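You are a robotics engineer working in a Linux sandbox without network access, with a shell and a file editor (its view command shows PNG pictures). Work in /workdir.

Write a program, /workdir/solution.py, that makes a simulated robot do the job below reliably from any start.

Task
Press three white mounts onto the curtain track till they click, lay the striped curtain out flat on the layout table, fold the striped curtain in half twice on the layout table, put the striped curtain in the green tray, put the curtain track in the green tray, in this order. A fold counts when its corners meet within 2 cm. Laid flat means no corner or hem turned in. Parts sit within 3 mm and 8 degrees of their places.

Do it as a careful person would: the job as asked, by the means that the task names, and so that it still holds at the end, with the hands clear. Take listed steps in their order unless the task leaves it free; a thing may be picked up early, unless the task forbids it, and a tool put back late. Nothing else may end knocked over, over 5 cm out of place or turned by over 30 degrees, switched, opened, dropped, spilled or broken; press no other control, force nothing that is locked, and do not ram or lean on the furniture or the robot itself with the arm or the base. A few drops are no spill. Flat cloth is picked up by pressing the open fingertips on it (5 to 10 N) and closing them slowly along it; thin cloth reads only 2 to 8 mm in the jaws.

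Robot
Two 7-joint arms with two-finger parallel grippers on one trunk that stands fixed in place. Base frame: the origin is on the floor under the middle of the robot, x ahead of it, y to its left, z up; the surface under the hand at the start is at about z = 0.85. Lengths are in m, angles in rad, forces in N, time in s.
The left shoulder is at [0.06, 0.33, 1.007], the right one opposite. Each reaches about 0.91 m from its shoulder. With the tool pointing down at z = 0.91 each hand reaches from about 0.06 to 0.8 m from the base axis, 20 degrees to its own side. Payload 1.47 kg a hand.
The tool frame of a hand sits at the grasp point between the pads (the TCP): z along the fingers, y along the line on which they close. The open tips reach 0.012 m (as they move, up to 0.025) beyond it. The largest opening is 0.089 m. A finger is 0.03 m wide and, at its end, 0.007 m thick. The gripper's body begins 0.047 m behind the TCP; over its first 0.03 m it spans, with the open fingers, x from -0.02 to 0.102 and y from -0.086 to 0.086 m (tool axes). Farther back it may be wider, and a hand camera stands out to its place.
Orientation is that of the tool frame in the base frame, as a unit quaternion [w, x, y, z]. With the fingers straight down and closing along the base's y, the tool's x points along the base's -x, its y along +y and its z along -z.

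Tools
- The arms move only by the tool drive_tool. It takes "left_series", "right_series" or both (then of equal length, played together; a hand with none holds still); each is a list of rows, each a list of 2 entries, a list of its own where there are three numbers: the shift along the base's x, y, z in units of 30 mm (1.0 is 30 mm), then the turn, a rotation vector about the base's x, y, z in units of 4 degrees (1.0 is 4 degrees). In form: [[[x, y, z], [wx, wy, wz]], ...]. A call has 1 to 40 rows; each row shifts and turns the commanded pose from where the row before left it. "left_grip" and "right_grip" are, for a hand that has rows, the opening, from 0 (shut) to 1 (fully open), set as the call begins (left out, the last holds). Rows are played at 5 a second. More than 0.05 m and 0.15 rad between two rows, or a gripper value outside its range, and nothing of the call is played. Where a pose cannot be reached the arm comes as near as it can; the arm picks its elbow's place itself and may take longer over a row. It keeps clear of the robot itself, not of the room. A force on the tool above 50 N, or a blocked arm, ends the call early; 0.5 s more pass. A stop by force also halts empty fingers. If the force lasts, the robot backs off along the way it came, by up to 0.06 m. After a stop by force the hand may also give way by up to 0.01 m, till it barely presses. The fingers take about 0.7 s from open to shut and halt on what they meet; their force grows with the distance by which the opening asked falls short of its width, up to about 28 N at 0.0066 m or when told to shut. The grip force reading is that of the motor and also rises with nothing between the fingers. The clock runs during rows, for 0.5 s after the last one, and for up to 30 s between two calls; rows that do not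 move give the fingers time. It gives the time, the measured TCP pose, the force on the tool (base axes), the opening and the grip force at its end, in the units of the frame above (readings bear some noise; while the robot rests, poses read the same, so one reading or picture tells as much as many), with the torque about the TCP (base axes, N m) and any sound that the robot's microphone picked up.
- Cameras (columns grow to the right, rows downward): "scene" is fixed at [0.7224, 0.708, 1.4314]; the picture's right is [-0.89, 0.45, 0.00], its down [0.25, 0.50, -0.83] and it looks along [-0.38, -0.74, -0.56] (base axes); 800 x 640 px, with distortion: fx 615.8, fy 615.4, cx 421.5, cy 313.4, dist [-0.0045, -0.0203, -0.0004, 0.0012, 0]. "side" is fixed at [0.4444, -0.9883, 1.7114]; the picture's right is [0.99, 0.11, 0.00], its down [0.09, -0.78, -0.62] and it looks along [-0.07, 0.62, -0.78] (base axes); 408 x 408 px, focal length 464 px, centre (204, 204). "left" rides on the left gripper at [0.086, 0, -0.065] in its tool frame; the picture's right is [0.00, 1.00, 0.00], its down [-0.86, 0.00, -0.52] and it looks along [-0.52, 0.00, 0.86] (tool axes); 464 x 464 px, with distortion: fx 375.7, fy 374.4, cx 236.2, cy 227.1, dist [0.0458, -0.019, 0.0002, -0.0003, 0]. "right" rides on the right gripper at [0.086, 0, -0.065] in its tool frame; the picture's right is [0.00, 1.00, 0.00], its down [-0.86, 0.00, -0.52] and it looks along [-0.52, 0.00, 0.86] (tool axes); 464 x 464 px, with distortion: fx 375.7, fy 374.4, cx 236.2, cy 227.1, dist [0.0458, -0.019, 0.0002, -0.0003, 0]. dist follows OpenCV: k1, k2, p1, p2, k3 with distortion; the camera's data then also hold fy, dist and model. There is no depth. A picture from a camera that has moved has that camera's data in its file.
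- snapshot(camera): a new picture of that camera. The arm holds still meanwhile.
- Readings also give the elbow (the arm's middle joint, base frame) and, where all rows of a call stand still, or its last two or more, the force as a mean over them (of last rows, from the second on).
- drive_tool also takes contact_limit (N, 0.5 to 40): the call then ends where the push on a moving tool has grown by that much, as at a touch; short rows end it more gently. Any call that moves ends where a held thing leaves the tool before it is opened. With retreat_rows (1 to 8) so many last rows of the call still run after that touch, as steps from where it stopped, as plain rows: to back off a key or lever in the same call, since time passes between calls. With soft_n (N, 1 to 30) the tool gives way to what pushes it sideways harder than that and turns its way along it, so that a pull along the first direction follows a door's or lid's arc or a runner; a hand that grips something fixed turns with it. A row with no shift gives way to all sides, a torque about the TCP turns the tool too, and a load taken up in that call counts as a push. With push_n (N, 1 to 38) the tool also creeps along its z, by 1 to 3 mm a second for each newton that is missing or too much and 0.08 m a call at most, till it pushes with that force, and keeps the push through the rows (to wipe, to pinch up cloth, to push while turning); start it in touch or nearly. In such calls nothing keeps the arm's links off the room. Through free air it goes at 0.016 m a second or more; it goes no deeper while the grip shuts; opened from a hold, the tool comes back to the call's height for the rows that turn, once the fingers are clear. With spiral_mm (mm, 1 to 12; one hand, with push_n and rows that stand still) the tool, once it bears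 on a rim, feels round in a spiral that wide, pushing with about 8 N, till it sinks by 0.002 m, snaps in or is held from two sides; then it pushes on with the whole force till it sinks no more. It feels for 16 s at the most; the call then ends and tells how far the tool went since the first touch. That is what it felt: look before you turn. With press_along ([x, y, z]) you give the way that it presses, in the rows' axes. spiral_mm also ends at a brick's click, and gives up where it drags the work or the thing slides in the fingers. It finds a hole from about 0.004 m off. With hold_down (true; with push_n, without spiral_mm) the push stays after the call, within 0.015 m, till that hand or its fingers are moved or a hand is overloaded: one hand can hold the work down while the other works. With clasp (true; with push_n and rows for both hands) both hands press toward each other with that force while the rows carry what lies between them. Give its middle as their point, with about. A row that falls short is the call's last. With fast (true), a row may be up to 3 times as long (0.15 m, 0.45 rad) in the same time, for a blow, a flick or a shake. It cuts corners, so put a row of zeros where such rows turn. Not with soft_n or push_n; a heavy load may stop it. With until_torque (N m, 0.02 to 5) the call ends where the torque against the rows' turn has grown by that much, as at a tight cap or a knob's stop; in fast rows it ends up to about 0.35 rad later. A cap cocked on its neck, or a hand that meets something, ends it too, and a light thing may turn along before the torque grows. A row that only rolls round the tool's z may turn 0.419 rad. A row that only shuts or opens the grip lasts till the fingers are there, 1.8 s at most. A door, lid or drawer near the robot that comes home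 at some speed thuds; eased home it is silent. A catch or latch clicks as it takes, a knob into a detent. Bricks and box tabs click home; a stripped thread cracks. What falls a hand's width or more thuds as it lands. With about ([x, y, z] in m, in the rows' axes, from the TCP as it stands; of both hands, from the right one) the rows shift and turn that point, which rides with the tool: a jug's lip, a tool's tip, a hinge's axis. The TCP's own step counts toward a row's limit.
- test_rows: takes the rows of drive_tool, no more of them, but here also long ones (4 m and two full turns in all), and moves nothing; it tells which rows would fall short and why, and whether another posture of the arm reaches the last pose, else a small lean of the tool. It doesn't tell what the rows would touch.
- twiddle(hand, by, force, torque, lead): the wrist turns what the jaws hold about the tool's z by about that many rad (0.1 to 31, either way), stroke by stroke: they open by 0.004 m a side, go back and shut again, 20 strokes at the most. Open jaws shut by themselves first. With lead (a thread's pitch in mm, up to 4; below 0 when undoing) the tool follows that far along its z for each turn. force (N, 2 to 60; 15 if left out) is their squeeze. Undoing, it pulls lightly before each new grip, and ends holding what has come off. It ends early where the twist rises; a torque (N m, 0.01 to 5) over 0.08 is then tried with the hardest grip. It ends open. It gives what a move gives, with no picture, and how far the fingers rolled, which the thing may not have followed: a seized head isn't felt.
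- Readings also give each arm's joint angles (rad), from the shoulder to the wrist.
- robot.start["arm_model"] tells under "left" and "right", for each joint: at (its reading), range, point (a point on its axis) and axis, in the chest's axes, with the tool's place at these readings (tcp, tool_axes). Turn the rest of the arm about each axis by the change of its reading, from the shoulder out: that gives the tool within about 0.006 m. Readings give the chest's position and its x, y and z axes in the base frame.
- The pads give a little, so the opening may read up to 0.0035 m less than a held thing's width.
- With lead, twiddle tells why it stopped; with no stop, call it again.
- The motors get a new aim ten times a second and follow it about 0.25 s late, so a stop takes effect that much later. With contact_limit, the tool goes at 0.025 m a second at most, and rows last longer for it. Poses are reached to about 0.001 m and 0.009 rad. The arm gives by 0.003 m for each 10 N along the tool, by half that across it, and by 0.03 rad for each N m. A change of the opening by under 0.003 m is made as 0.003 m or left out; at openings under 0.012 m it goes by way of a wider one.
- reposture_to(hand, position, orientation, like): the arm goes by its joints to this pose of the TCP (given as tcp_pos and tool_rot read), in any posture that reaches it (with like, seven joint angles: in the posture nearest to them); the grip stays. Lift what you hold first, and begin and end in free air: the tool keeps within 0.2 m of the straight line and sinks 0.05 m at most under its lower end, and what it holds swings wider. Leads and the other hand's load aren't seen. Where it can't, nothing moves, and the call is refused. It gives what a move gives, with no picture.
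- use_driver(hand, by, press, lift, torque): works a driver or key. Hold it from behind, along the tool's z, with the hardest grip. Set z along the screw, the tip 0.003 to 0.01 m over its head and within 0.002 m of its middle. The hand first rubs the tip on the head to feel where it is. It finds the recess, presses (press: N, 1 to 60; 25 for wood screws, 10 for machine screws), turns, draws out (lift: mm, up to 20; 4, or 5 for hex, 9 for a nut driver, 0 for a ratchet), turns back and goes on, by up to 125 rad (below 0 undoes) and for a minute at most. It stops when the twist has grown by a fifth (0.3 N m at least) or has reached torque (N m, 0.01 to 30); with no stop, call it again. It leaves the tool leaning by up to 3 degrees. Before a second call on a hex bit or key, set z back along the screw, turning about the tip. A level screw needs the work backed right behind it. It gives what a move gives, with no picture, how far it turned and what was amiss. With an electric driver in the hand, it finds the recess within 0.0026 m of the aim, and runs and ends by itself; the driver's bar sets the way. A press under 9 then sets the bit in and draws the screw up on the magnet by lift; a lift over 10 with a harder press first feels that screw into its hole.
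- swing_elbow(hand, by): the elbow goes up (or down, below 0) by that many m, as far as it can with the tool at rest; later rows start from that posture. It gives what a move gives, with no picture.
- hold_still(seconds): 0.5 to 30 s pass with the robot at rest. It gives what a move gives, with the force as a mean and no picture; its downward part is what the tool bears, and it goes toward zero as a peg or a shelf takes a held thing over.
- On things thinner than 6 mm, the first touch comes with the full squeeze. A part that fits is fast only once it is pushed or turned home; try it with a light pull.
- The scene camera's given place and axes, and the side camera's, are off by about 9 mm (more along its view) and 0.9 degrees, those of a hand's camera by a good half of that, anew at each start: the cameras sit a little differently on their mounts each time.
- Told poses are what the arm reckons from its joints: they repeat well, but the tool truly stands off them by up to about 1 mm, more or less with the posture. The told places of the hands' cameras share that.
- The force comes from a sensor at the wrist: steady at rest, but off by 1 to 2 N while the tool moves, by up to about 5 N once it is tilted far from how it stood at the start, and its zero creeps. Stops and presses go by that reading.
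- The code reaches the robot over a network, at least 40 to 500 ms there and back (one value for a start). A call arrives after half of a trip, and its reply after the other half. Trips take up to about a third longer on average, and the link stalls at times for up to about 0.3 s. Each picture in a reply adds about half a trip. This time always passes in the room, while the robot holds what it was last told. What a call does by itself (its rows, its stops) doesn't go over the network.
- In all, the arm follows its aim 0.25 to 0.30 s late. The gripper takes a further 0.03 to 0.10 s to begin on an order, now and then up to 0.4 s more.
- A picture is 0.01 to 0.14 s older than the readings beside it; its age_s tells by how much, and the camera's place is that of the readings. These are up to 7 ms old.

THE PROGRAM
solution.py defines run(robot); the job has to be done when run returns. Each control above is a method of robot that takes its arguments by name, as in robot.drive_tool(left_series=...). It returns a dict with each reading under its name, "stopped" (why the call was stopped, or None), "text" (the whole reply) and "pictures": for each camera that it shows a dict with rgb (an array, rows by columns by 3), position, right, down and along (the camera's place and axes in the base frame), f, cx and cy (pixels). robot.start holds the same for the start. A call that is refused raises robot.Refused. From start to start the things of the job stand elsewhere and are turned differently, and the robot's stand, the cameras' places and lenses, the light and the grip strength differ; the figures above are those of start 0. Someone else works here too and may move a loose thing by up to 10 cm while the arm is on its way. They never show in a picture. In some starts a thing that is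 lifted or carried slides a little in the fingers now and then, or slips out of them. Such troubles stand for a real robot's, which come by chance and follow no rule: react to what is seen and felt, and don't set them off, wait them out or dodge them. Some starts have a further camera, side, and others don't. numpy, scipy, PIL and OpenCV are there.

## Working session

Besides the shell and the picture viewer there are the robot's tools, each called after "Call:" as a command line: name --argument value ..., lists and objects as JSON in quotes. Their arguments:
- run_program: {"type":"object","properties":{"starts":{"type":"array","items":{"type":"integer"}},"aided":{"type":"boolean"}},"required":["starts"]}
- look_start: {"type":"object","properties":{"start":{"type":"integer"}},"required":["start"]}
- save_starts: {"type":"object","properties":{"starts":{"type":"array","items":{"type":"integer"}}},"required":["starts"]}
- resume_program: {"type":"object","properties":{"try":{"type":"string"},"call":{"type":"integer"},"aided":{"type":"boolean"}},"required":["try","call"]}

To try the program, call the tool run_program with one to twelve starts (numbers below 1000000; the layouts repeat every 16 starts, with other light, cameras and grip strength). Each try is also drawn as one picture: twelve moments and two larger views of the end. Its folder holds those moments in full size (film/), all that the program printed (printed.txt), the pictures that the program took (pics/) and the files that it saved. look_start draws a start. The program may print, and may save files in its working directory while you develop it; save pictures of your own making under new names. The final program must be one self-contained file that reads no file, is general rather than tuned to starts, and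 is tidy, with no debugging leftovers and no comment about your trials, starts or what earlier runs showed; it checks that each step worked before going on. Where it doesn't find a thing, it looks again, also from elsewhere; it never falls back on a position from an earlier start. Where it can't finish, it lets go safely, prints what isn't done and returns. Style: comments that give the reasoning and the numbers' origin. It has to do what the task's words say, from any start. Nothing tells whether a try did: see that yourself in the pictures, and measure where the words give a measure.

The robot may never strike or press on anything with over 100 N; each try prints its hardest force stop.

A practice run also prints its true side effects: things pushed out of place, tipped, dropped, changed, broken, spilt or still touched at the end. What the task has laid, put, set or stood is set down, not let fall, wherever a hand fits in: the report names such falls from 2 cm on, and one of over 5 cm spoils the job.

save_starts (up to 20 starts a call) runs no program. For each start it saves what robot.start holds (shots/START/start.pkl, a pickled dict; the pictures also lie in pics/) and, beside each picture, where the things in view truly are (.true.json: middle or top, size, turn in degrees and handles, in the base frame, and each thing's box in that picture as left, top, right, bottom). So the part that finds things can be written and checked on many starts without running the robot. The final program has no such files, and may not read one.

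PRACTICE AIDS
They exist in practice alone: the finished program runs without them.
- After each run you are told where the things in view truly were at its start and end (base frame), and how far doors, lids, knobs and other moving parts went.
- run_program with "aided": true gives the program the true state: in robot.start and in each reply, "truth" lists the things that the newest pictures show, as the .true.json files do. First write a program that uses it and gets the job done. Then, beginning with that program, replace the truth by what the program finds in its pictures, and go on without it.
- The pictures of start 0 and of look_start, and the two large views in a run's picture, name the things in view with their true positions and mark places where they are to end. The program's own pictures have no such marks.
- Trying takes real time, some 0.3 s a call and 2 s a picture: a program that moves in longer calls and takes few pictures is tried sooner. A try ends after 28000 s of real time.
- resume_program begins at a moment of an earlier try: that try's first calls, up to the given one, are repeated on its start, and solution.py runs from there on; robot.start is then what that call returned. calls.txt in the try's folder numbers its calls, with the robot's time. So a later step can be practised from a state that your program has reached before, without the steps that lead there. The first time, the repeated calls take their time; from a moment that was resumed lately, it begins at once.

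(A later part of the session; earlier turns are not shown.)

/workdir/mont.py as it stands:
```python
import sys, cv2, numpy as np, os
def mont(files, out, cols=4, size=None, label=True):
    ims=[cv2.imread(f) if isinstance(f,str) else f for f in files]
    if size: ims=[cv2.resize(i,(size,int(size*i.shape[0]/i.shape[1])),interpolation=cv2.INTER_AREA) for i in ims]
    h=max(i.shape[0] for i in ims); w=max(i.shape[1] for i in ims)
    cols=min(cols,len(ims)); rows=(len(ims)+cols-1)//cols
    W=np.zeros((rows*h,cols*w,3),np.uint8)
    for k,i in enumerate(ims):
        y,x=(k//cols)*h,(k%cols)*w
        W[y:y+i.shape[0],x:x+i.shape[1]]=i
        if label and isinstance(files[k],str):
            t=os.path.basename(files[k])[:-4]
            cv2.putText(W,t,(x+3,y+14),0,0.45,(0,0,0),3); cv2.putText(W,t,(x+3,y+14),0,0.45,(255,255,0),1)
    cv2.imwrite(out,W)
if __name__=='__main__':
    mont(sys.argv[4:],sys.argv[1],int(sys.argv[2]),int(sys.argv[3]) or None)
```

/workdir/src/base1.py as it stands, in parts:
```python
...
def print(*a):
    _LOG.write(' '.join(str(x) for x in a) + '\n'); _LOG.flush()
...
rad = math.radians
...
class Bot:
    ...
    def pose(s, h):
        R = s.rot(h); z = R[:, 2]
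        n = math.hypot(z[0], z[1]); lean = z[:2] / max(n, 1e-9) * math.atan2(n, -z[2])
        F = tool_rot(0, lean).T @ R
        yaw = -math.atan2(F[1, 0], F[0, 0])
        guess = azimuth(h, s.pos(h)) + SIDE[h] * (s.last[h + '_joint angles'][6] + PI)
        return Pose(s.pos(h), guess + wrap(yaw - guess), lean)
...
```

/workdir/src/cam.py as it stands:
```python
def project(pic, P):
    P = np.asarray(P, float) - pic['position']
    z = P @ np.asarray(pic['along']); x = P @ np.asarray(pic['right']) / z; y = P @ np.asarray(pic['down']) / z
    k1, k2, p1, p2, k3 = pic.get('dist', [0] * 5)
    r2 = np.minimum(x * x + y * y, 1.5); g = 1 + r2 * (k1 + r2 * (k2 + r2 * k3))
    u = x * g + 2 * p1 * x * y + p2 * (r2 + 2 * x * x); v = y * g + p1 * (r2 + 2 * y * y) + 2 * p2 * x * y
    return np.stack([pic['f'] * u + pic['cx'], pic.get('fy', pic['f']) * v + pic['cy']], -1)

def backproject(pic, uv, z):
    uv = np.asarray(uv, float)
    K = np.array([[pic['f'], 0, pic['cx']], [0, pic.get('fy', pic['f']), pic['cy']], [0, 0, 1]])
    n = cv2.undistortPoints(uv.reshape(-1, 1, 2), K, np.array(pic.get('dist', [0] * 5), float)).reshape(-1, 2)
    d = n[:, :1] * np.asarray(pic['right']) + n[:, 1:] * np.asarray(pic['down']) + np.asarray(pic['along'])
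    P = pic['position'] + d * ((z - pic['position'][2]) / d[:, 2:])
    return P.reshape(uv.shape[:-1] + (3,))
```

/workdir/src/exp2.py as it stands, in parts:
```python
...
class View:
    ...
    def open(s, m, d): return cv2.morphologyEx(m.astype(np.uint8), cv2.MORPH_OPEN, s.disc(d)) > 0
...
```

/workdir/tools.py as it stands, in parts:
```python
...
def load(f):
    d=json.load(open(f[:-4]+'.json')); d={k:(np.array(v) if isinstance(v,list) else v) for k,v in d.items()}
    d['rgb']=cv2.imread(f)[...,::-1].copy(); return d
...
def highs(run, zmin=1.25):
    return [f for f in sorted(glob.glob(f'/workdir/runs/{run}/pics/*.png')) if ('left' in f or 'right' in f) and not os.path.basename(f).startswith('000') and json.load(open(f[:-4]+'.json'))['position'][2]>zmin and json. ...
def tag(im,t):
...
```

View /workdir/view/m.png

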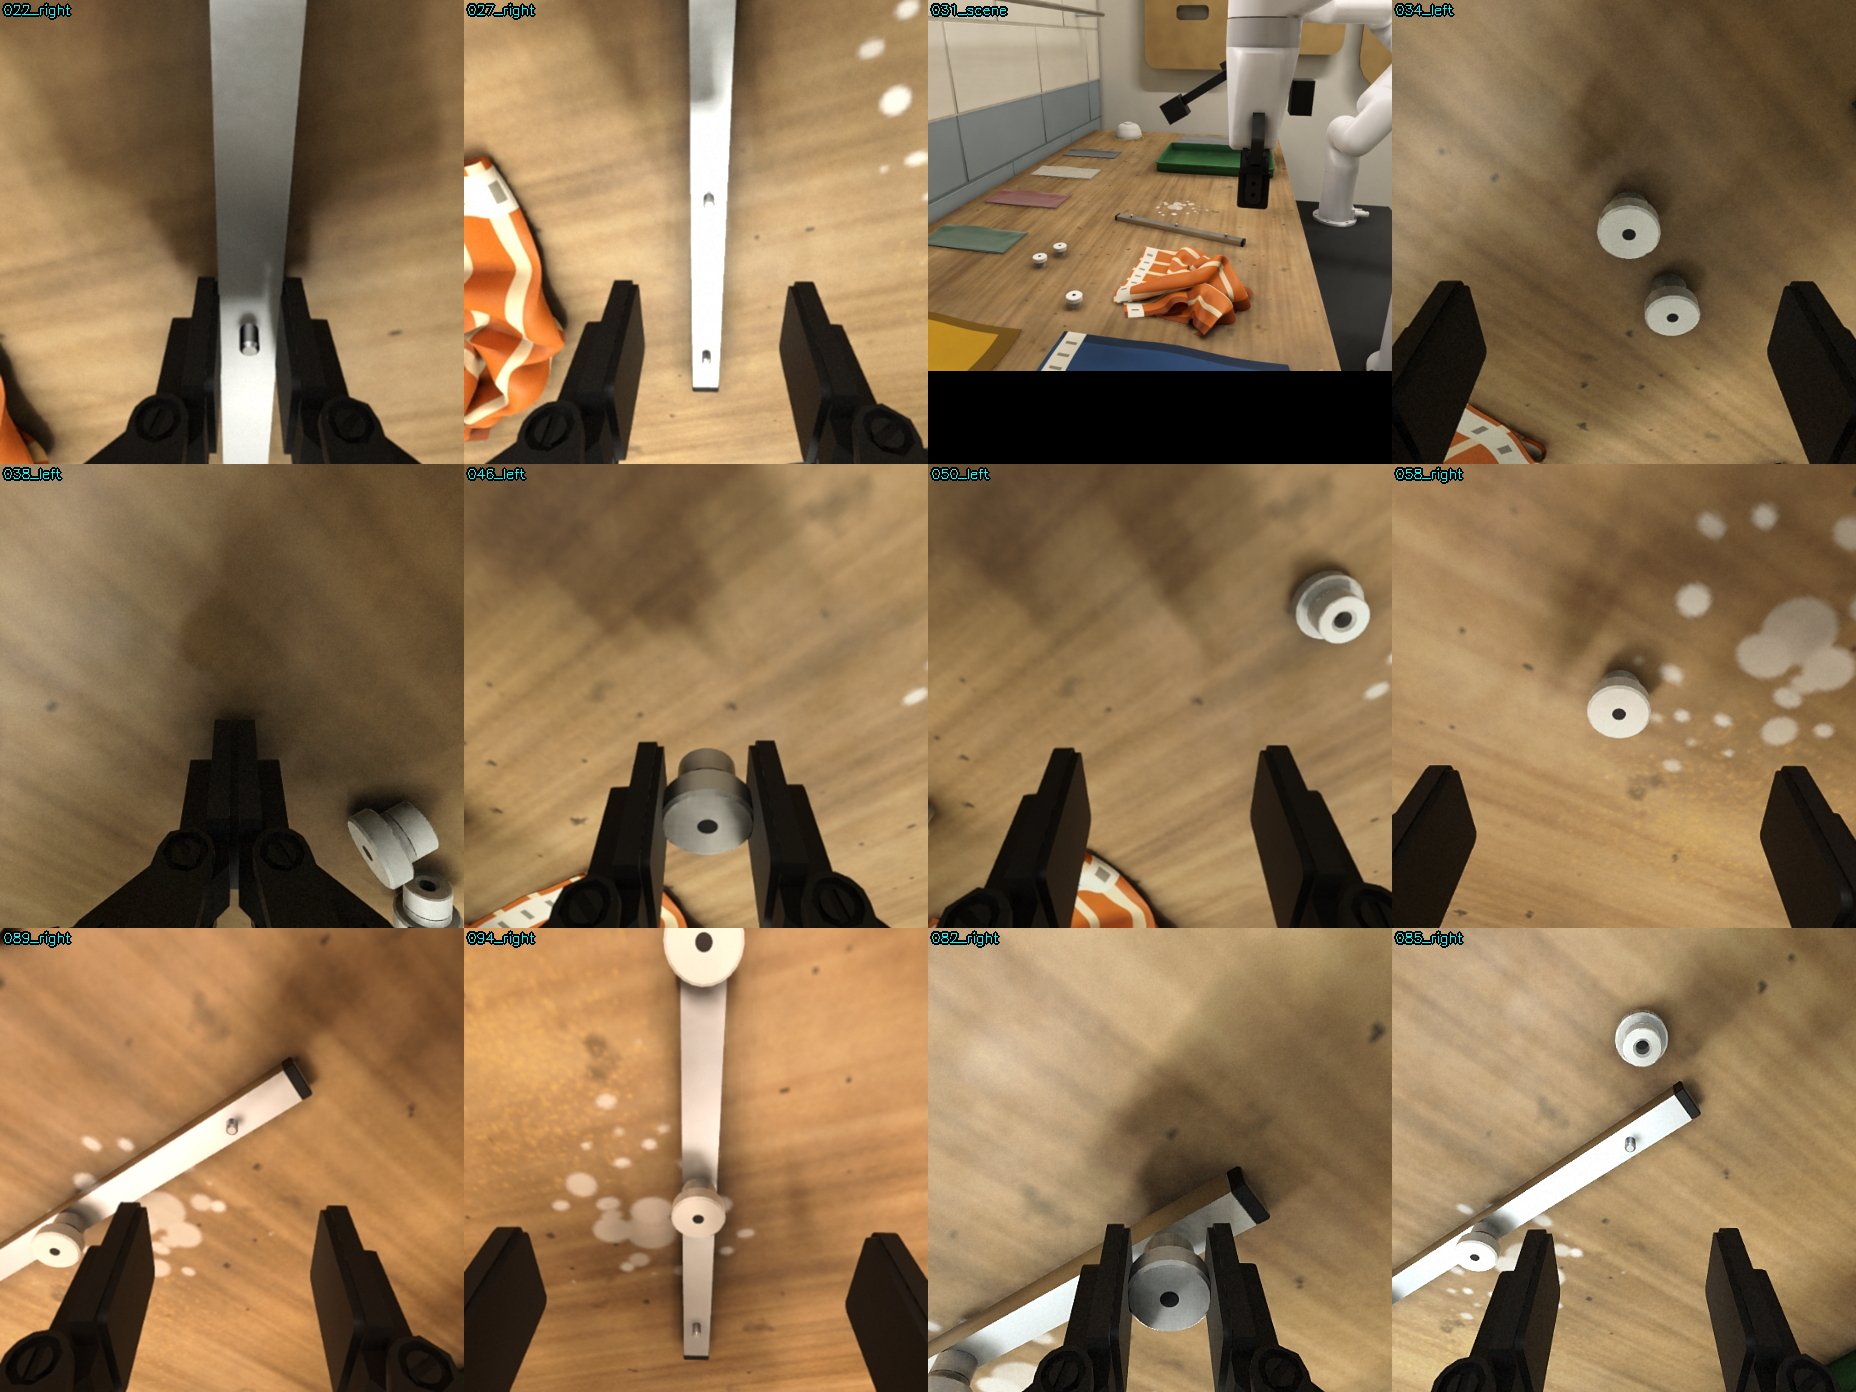

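```bash
mkdir -p /workdir/prog && cd /workdir && cat > prog/10_base.py <<'E'
"""Fit three mounts to a curtain track, lay out and fold a curtain, and put both in the tray.

All looking is done with the two hand cameras, which are first calibrated on the grain of the
table. Every step is a loop of look, act, look again, so whatever slips or is moved is simply
found anew. Sizes of things were measured in the pictures; those of the robot are from its data.
"""
import math
from dataclasses import dataclass, replace

import cv2
import numpy as np
from scipy.optimize import least_squares
from scipy.spatial.transform import Rotation

PI = math.pi
HANDS = ('left', 'right')
SIDE = {'left': 1, 'right': -1}
OTHER = {'left': 'right', 'right': 'left'}
SHOULDER = {'left': np.array([0.06, 0.33, 1.007]), 'right': np.array([0.06, -0.33, 1.007])}
OPEN = 0.089                        # widest opening of the jaws
TIP = 0.025                         # fingertips beyond the TCP with the jaws nearly shut
TABLE = 0.85

MOUNT_HEIGHT, MOUNT_HEAD = 0.022, 0.026
TRACK_LENGTH, TRACK_WIDTH, TRACK_TOP = 0.312, 0.018, TABLE + 0.012
STUD_PITCH, STUD_HEIGHT, STUD_WIDTH = 0.115, 0.008, 0.0055
CLOTH_LONG, CLOTH_SHORT = 0.40, 0.32    # the white tape runs along a long edge
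TRAY_SIZE, TRAY_RIM, TRAY_FLOOR = (0.37, 0.28), TABLE + 0.035, TABLE + 0.004


class GiveUp(Exception):
    """A step could not be done, even after trying again."""


# ---------------------------------------------------------------------------------- geometry

def wrap(angle):
    return (angle + PI) % (2 * PI) - PI


def unit(angle):
    return np.array([math.cos(angle), math.sin(angle)])


def heading(v):
    return math.atan2(v[1], v[0])


def norm(v):
    return np.linalg.norm(v, axis=-1)


def normal(v):
    """The level vector turned a quarter turn to the left."""
    return np.array([-v[1], v[0]])


def at_height(xy, z):
    xy = np.asarray(xy, float)[..., :2]
    return np.concatenate([xy, np.full(xy.shape[:-1] + (1,), z)], -1)


@dataclass
class Pose:
    """A tool pose. At yaw 0 the fingers point down and the camera is on the robot's side; the
    tool is then tilted so that the fingers point along `lean`, whose length is the angle."""
    p: np.ndarray
    yaw: float
    lean: np.ndarray = (0.0, 0.0)

    def __post_init__(self):
        self.p, self.lean = np.array(self.p, float), np.array(self.lean, float)

    def axes(self):
        tilt = Rotation.from_rotvec([self.lean[1], -self.lean[0], 0])
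        return (tilt * Rotation.from_rotvec([0, 0, self.yaw])).as_matrix() @ np.diag([-1., 1., -1.])

    def toward(self, other, t):
        return Pose(self.p + t * (other.p - self.p), self.yaw + t * (other.yaw - self.yaw),
                    self.lean + t * (other.lean - self.lean))

    def at(self, p):
        return replace(self, p=p)

    def z(self, z):
        return self.at(at_height(self.p, z))

    def up(self, dz):
        return self.z(self.p[2] + dz)

    def drawn_back(self, distance):
        """Moved back along the fingers."""
        return self.at(self.p - distance * self.axes()[:, 2])


def azimuth(hand, p):
    return heading(np.asarray(p)[:2] - SHOULDER[hand][:2])


def legal(hand, pose):
    """The same pose with its yaw in the one turn that the last joint allows. That turn begins
    at the arm's azimuth; crossing its end would swing the elbow down onto the table."""
    start = azimuth(hand, pose.p)
    return replace(pose, yaw=start + SIDE[hand] * ((SIDE[hand] * (pose.yaw - start)) % (2 * PI)))


def yaw_room(hand, pose):
    """How far the last joint is from its limit, in rad."""
    return abs(wrap(pose.yaw - azimuth(hand, pose.p)))


def reach_room(hand, pose):
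    """Reach to spare, in m. By the arm model the wrist centre lies 0.247 behind the TCP and
    0.076 toward the shoulder, and gets at most 0.649 from the shoulder."""
    along = pose.axes()[:, 2]
    wrist = pose.p - 0.247 * along - SHOULDER[hand]
    outward = wrist - along * (wrist @ along)
    return 0.649 - norm(wrist - 0.076 * outward / norm(outward))


def feasible(hand, *poses):
    return all(reach_room(hand, p) > 0.008 and yaw_room(hand, p) > 0.45 for p in poses)


E
cat > prog/20_pictures.py <<'E'
# ---------------------------------------------------------------------------------- pictures

class Picture:
    """A hand camera's picture, with its geometry and its colours relative to the table's wood.

    Colour is kept as log(R/G) and log(G/B): these hardly change in shadow, and taking off the
    wood's own values removes the camera's colour cast.
    """

    def __init__(self, data, tool, opening, error=np.zeros(6)):
        self.told = np.array(data['position'], float), np.array(
            [data['right'], data['down'], data['along']], float).T
        self.lens = np.array([[data['f'], 0, data['cx']],
                              [0, data.get('fy', data['f']), data['cy']], [0, 0, 1]], float)
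        self.dist = np.array(data.get('dist', [0] * 5), float)
        self.tool, self.opening = tool, opening
        self.correct(error)
        rgb = cv2.GaussianBlur(np.asarray(data['rgb'], np.float32), (0, 0), 0.7) + 4
        self.light = np.log(rgb.mean(2))
        red, yellow = np.log(rgb[..., 0] / rgb[..., 1]), np.log(rgb[..., 1] / rgb[..., 2])
        # Wood reads about (0.22, 0.35) and fills most of any view; home in on its own value.
        wood = np.array([0.22, 0.35])
        for spread in (0.2, 0.12, 0.08):
            near = (abs(red - wood[0]) < spread) & (abs(yellow - wood[1]) < 1.4 * spread)
            if near.any():
                wood = np.median(red[near]), np.median(yellow[near])
        self.red, self.yellow = red - np.float32(wood[0]), yellow - np.float32(wood[1])
        self.light -= np.median(self.light[near] if near.any() else self.light)
        # What white reads, summed over both colours: the yardstick for "has no colour".
        self.white = float(wood[0] + wood[1])

    def correct(self, error):
        """Apply the camera's mounting error: a shift and a turn in its own axes."""
        position, axes = self.told
        self.position = position + axes @ error[:3]
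        self.axes = axes @ Rotation.from_rotvec(error[3:]).as_matrix()

    def pixel(self, points):
        q = (np.asarray(points, float) - self.position) @ self.axes
        depth = np.maximum(q[..., 2], 1e-3)
        x, y = q[..., 0] / depth, q[..., 1] / depth
        k1, k2, p1, p2, k3 = self.dist
        r2 = np.minimum(x * x + y * y, 1.5)     # the lens model only holds inside the picture
        gain = 1 + r2 * (k1 + r2 * (k2 + r2 * k3))
        u = x * gain + 2 * p1 * x * y + p2 * (r2 + 2 * x * x)
        v = y * gain + p1 * (r2 + 2 * y * y) + 2 * p2 * x * y
        return np.stack([u, v], -1) * np.diag(self.lens)[:2] + self.lens[:2, 2]

    def point(self, pixels, z):
        """Where the rays of these pixels (n by 2) meet the level z."""
        flat = cv2.undistortPoints(np.asarray(pixels, float)[:, None], self.lens, self.dist)[:, 0]
        rays = at_height(flat, 1.0) @ self.axes.T
        return (self.position + rays * (z - self.position[2]) / rays[:, 2:])[:, :2]

    def clear(self):
        """1 where the view is not hidden by the hand's own fingers and their links."""
        mask = np.ones(self.light.shape, np.uint8)
        half, tip = self.opening / 2, TIP + 0.002 - 1.64 * self.opening ** 2
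        for side in (-1, 1):
            hull = [[x, side * y, z] for x in (-0.018, 0.018) for y, z in (
                (half - 0.002, tip), (half + 0.011, tip), (half - 0.002, -0.05),
                (half + 0.02, tip - 0.03), (0.09, -0.05))]
            outline = self.pixel(self.tool.p + np.array(hull) @ self.tool.axes().T)
            cv2.fillConvexPoly(mask, cv2.convexHull(outline.round().astype(np.int32)), 0)
        return mask


class Plan:
    """Pictures redrawn from straight above on the level z, in a grid that is turned by `turn`
    about `origin`. Each cell comes from the picture that sees it most steeply."""

    def __init__(self, pictures, z, cell, origin, half_size, turn=0.0):
        self.cell, self.origin = cell, np.asarray(origin, float)[:2]
        self.frame = np.array([unit(turn), normal(unit(turn))])
        self.middle = np.round(np.broadcast_to(half_size, 2) / cell).astype(int)
        shape = tuple(2 * self.middle + 1)
        self.xy = self.place(np.stack(np.indices(shape), -1))
        self.light, self.red, self.yellow, self.pale = np.zeros((4,) + shape, np.float32)
        best = np.full(shape, np.inf)
        for picture in pictures:
            uv = picture.pixel(at_height(self.xy, z)).astype(np.float32)
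            warp = lambda image: cv2.remap(image, uv[..., 0], uv[..., 1], cv2.INTER_LINEAR)
            off = norm(self.xy - picture.position[:2])
            use = (warp(picture.clear().astype(np.float32)) > 0.99) & (off < best)
            best[use] = off[use]
            for name in ('light', 'red', 'yellow'):
                getattr(self, name)[use] = warp(getattr(picture, name))[use]
            self.pale[use] = -(self.red + self.yellow)[use] / picture.white
        self.seen = np.isfinite(best)
        self.wood = self.seen & (abs(self.red) < 0.11) & (abs(self.pale) < 0.45) \
            & (self.light > -1.1)
        # 0 on wood and on anything coloured, 1 on white, grey and black.
        self.grey = np.clip((self.pale - 0.2) / 0.4, 0, 1) * (self.pale < 1.6) \
            * (self.red > -0.42) * (self.red < 0.05) * self.seen

    def place(self, index):
        return self.origin + (np.asarray(index) - self.middle) * self.cell @ self.frame

    def index(self, xy):
        return (np.asarray(xy)[..., :2] - self.origin) @ self.frame.T / self.cell + self.middle

    def sample(self, image, xy):
        index = self.index(xy).astype(np.float32)
        rows = index.reshape(-1, index.shape[-2] if index.ndim > 1 else 1, 2)
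        values = cv2.remap(image.astype(np.float32), rows[..., 1], rows[..., 0], cv2.INTER_LINEAR)
        return values.reshape(index.shape[:-1])

    def morph(self, mask, operation, diameter):
        size = int(round(diameter / self.cell)) | 1
        disc = cv2.getStructuringElement(cv2.MORPH_ELLIPSE, (size, size))
        return cv2.morphologyEx(mask.astype(np.uint8), operation, disc) > 0

    def opened(self, mask, diameter):
        return self.morph(mask, cv2.MORPH_OPEN, diameter)

    def closed(self, mask, diameter):
        return self.morph(mask, cv2.MORPH_CLOSE, diameter)

    def distance(self, mask):
        """Distance from each cell to the mask, in m."""
        return cv2.distanceTransform((~mask).astype(np.uint8), cv2.DIST_L2, 5) * self.cell

    def blurred(self, image, sigma):
        return cv2.GaussianBlur(image.astype(np.float32), (0, 0), sigma / self.cell)


def peak(scores):
    """The index of the highest score, to a fraction of a cell, and that score."""
    top = np.unravel_index(scores.argmax(), scores.shape)
    index = np.array(top, float)
    for axis, i in enumerate(top):
        if 0 < i < scores.shape[axis] - 1:
            low, mid, high = (scores[top[:axis] + (i + k,) + top[axis + 1:]] for k in (-1, 0, 1))
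            index[axis] += 0.5 * (low - high) / min(low - 2 * mid + high, -1e-9)
    return index, scores[top]


def largest(mask):
    count, labels, stats, _ = cv2.connectedComponentsWithStats(mask.astype(np.uint8))
    return labels == 1 + np.argmax(stats[1:, cv2.CC_STAT_AREA]) if count > 1 else mask


def match_grain(pictures, search):
    """Spots of the table's grain seen in two pictures: (i, j, pixels in i, pixels in j)."""
    half, plans = 16, []       # patches of 33 mm hold a knot or two
    for picture in pictures:
        plan = Plan([picture], TABLE, 0.001, (0.52, 0.05), (0.33, 0.5))
        grain = plan.blurred(plan.light, 0.001) - plan.blurred(plan.light, 0.004)
        flat = plan.distance(plan.opened(~plan.wood, 0.005)) > 0.022
        plans.append((grain, flat))
    reach, matches = half + search, []
    inner = np.zeros_like(flat)
    inner[reach:-reach, reach:-reach] = True
    for i, (grain, flat) in enumerate(plans):
        for j, (other, other_flat) in enumerate(plans[:i]):
            spots = cv2.goodFeaturesToTrack(grain, 40, 0.01, 15, blockSize=7,
                                            mask=(flat & other_flat & inner).astype(np.uint8))
            pairs = []
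            for col, row in [] if spots is None else spots[:, 0].astype(int):
                cut = lambda image, n: image[row - n:row + n + 1, col - n:col + n + 1]
                shift, score = peak(cv2.matchTemplate(cut(other, reach), cut(grain, half),
                                                      cv2.TM_CCOEFF_NORMED))
                if score > 0.7 and abs(shift - search).max() < search:
                    pairs.append([[row, col], [row, col] + shift - search])
            if len(pairs) > 2:
                spots = at_height(plan.place(pairs), TABLE)
                matches.append((i, j, pictures[i].pixel(spots[:, 0]),
                                pictures[j].pixel(spots[:, 1])))
    return matches


def camera_errors(shots):
    """Mounting errors of the hand cameras that make all (hand, picture) agree about the table."""
    pictures = [picture for _, picture in shots]
    spread = np.tile([0.005] * 3 + [0.009] * 3, 2)      # as the robot's data give it

    def misfit(errors):
        for hand, picture in shots:
            picture.correct(errors.reshape(2, 6)[HANDS.index(hand)])
        gaps = [(pictures[i].point(a, TABLE) - pictures[j].point(b, TABLE)).ravel() / 0.0005
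                for i, j, a, b in matches]
        return np.concatenate(gaps + [errors / spread])

    errors = np.zeros(12)
    for search in (28, 5):                              # mm: first wide, then fine
        matches = match_grain(pictures, search)
        for loss in ('soft_l1', 'cauchy'):
            errors = least_squares(misfit, errors, loss=loss, x_scale=spread).x
        misfit(errors)
    return dict(zip(HANDS, errors.reshape(2, 6)))


E
cat > dev/off.py <<'E'
# offline helpers: load saved pictures as Picture objects
import sys, glob, os, json, re, pickle, time, ast
sys.path.insert(0, '/workdir')
for _f in sorted(glob.glob('/workdir/prog/*.py')): exec(compile(open(_f).read(), _f, 'exec'))
from tools import load, tag, highs
from mont import mont
def tool_of(d):
    r, dn, al = (np.array(d[k], float) for k in ('right', 'down', 'along'))
    x = -0.857 * dn - 0.515 * al; z = -0.515 * dn + 0.857 * al
    p = d['position'] - 0.086 * x + 0.065 * z
    n = math.hypot(z[0], z[1]); lean = z[:2] / max(n, 1e-9) * math.atan2(n, -z[2])
    F = Pose(p, 0, lean).axes().T @ np.array([x, r, z]).T
    return Pose(p, -math.atan2(F[1, 0], F[0, 0]), lean)
def hand_of(f): return 'right' if 'right' in os.path.basename(f) else 'left'
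def handpics(run): return [f for f in sorted(glob.glob(f'/workdir/runs/{run}/pics/*.png')) if re.search('left|right', os.path.basename(f))]
_cal = {}
def cal(run):
    p = f'/workdir/runs/{run}/cal.pkl'
    if not os.path.exists(p):
        shots = [(hand_of(f), Picture(load(f), tool_of(load(f)), OPEN)) for f in handpics(run)[:8]]
        pickle.dump(camera_errors(shots), open(p, 'wb'))
    return pickle.load(open(p, 'rb'))
def pic(f, opening=OPEN):
    run = f.split('/')[-3]; d = load(f); P = Picture(d, tool_of(d), opening, cal(run)[hand_of(f)]); P.rgb = d['rgb']; P.name = run[2:].replace('_start', '.') + ' ' + os.path.basename(f)[:5]
    return P
def plan_rgb(plan, pics, z):
    out = np.zeros(plan.seen.shape + (3,), np.uint8); best = np.full(plan.seen.shape, np.inf)
    for p in pics:
        uv = p.pixel(at_height(plan.xy, z)).astype(np.float32); off = norm(plan.xy - p.position[:2])
        use = (cv2.remap(p.clear(), uv[..., 0], uv[..., 1], cv2.INTER_NEAREST) > 0) & (off < best); best[use] = off[use]
        out[use] = cv2.remap(p.rgb[..., ::-1].copy(), uv[..., 0], uv[..., 1], cv2.INTER_CUBIC)[use]
    return out
def px(plan, xy): return tuple(int(v) for v in np.round(plan.index(xy)[::-1]))
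def flip(im): return np.ascontiguousarray(im[::-1, ::-1])
def truth(n):
    T = {}
    for f in glob.glob(f'/workdir/shots/{n % 16}/pics/*.true.json'):
        d = json.load(open(f)); d = d if isinstance(d, list) else d.get('things', d)
        for t in d: T[(t['name'], str(t.get('centre', t.get('top'))))] = t
    return list(T.values())
E
cat > dev/t1.py <<'E'
from off import *
ims = []
for run in ['005_start13', '005_start2', '005_start7', '005_start8']:
    c = cal(run); print(run, {h: (c[h] * 1000).round(1).tolist() for h in c}, (np.load(f'/workdir/runs/{run}/cal.npy') * 1000).round(1).tolist())
    fs = highs(run)
    for f in (fs[1], fs[3]):
        p = pic(f); im = p.rgb[..., ::-1].copy(); cs, _ = cv2.findContours(p.clear(), 0, 1); cv2.drawContours(im, cs, -1, (0, 255, 255), 1)
        g = lambda m, lo, hi: cv2.applyColorMap(np.clip((m - lo) / (hi - lo) * 255, 0, 255).astype(np.uint8), cv2.COLORMAP_TURBO)
        if f == fs[3]: ims += [im, g(p.red, -0.4, 0.7), g(p.yellow, -0.5, 0.8)]
        else: ims += [g(-(p.red + p.yellow) / p.white, -0.5, 1.5)]
mont(ims, '/workdir/view/m.png', 4)
E
cd dev && time python3 t1.py
```

```text
005_start13 {'left': [1.7, -4.3, -12.2, 1.7, -2.1, -7.8], 'right': [-4.9, -3.0, 6.5, 15.2, -1.8, -8.0]} [1.7, -4.3, -12.3, 1.7, -2.2, -7.8, -4.9, -3.0, 6.5, 15.3, -1.7, -8.0]
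005_start2 {'left': [1.8, 4.5, 7.5, 6.1, -1.9, -4.3], 'right': [-3.1, 0.2, 5.3, -6.6, 13.6, -1.1]} [1.9, 4.4, 7.5, 6.0, -2.0, -4.1, -3.1, 0.3, 5.2, -6.6, 13.6, -1.1]
005_start7 {'left': [3.0, -5.0, 14.5, -4.0, -7.3, -2.2], 'right': [1.1, 0.2, 3.9, -6.6, -2.1, 7.0]} [3.0, -5.1, 14.5, -4.2, -7.3, -2.5, 1.1, 0.1, 3.9, -6.7, -2.1, 7.0]Traceback (most recent call last):
  File "/workdir/dev/t1.py", line 6, in <module>
    for f in (fs[1], fs[3]):
                     ~~^^^
IndexError: list index out of range

real	0m8.010s
user	0m8.490s
sys	0m0.943s
```

View /workdir/view/m.png

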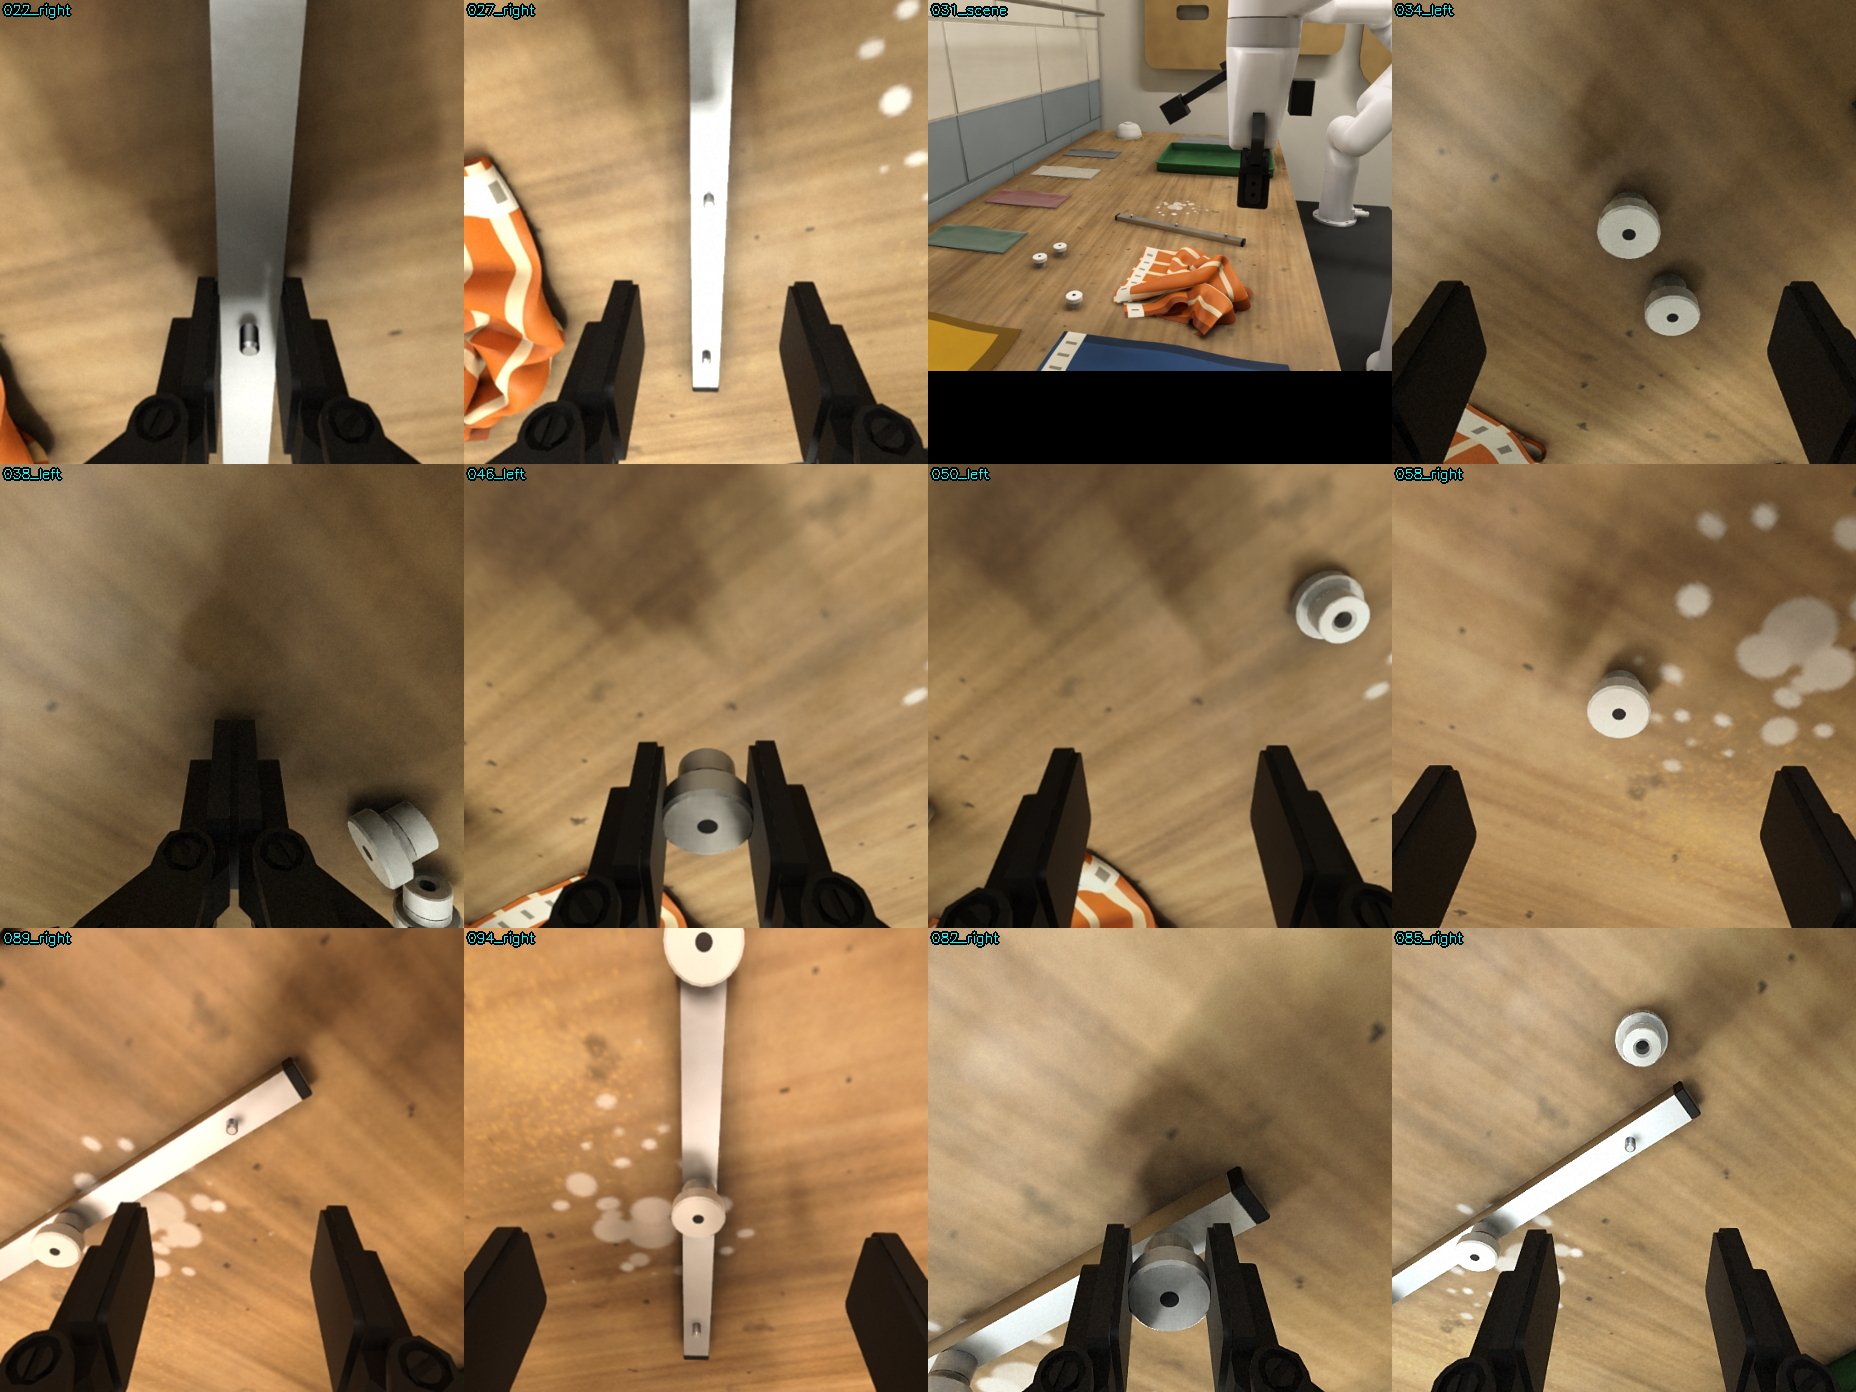

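```bash
cd /workdir/dev && sed -i "s/'005_start7'/'005_start14'/" t1.py && python3 t1.py >/dev/null && python3 -c "
import cv2; i=cv2.imread('/workdir/view/m.png'); cv2.imwrite('/workdir/view/m.png',cv2.resize(i,None,fx=.8,fy=.8,interpolation=cv2.INTER_AREA))"
```

```text
(no output)
```

View /workdir/view/m.png

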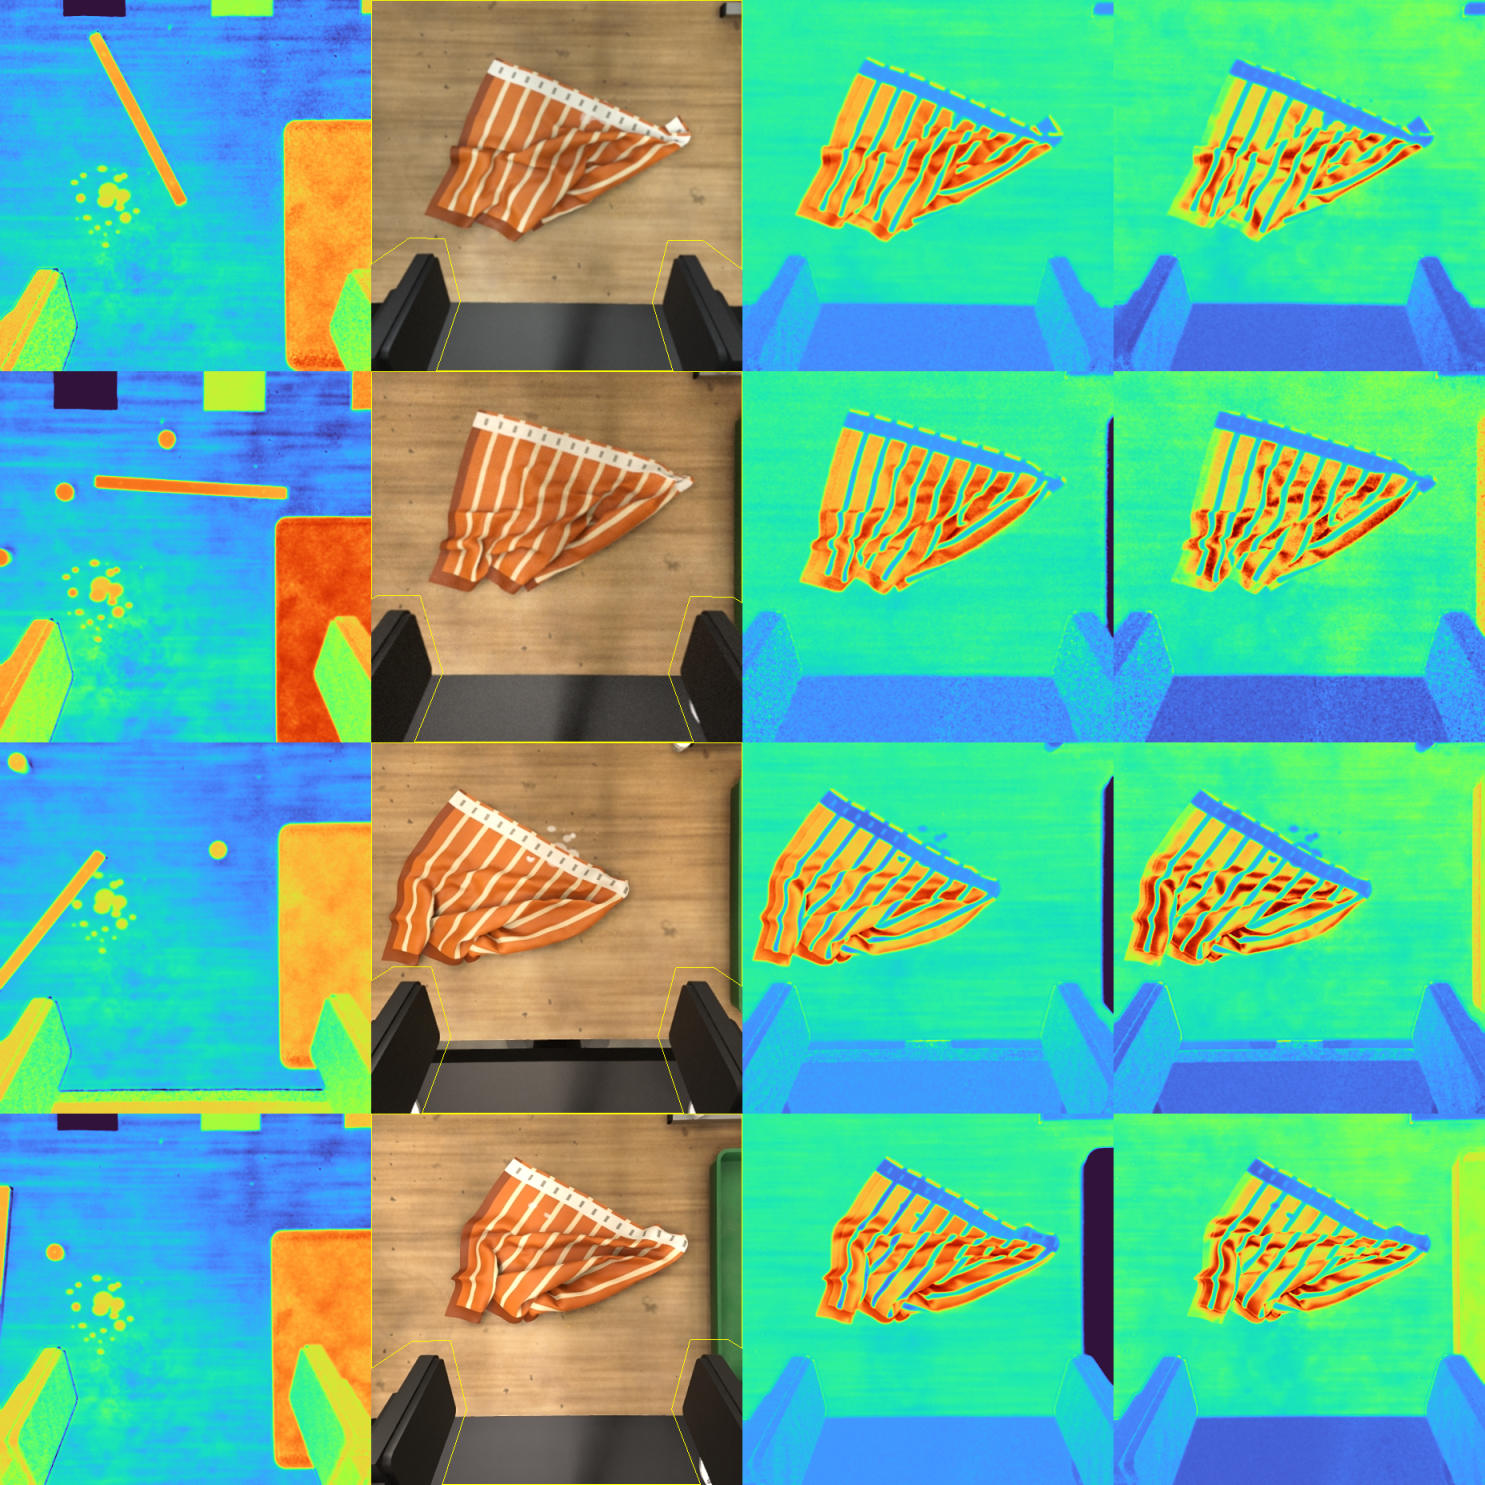

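```bash
cd /workdir/dev && cat > t2.py <<'E'
from off import *
ims=[]
for n in (13,2,6,4,8,15,11,14):
    run=f'005_start{n}'; v=[l for l in open(f'/workdir/runs/{run}/log.txt') if 'VARIANT' in l][0][8:].strip()
    fs=handpics(run); H=highs(run)
    if len(H)<7: continue
    i=fs.index(H[5])
    for f in fs[i+1:i+3]+fs[i+4:i+5]:
        ims.append(tag(cv2.resize(cv2.imread(f)[170:400,120:350],None,fx=1.35,fy=1.35,interpolation=cv2.INTER_CUBIC),f'{n} {v}'))
mont(ims,'/workdir/view/m.png',6)
E
python3 t2.py
```

```text
(no output)
```

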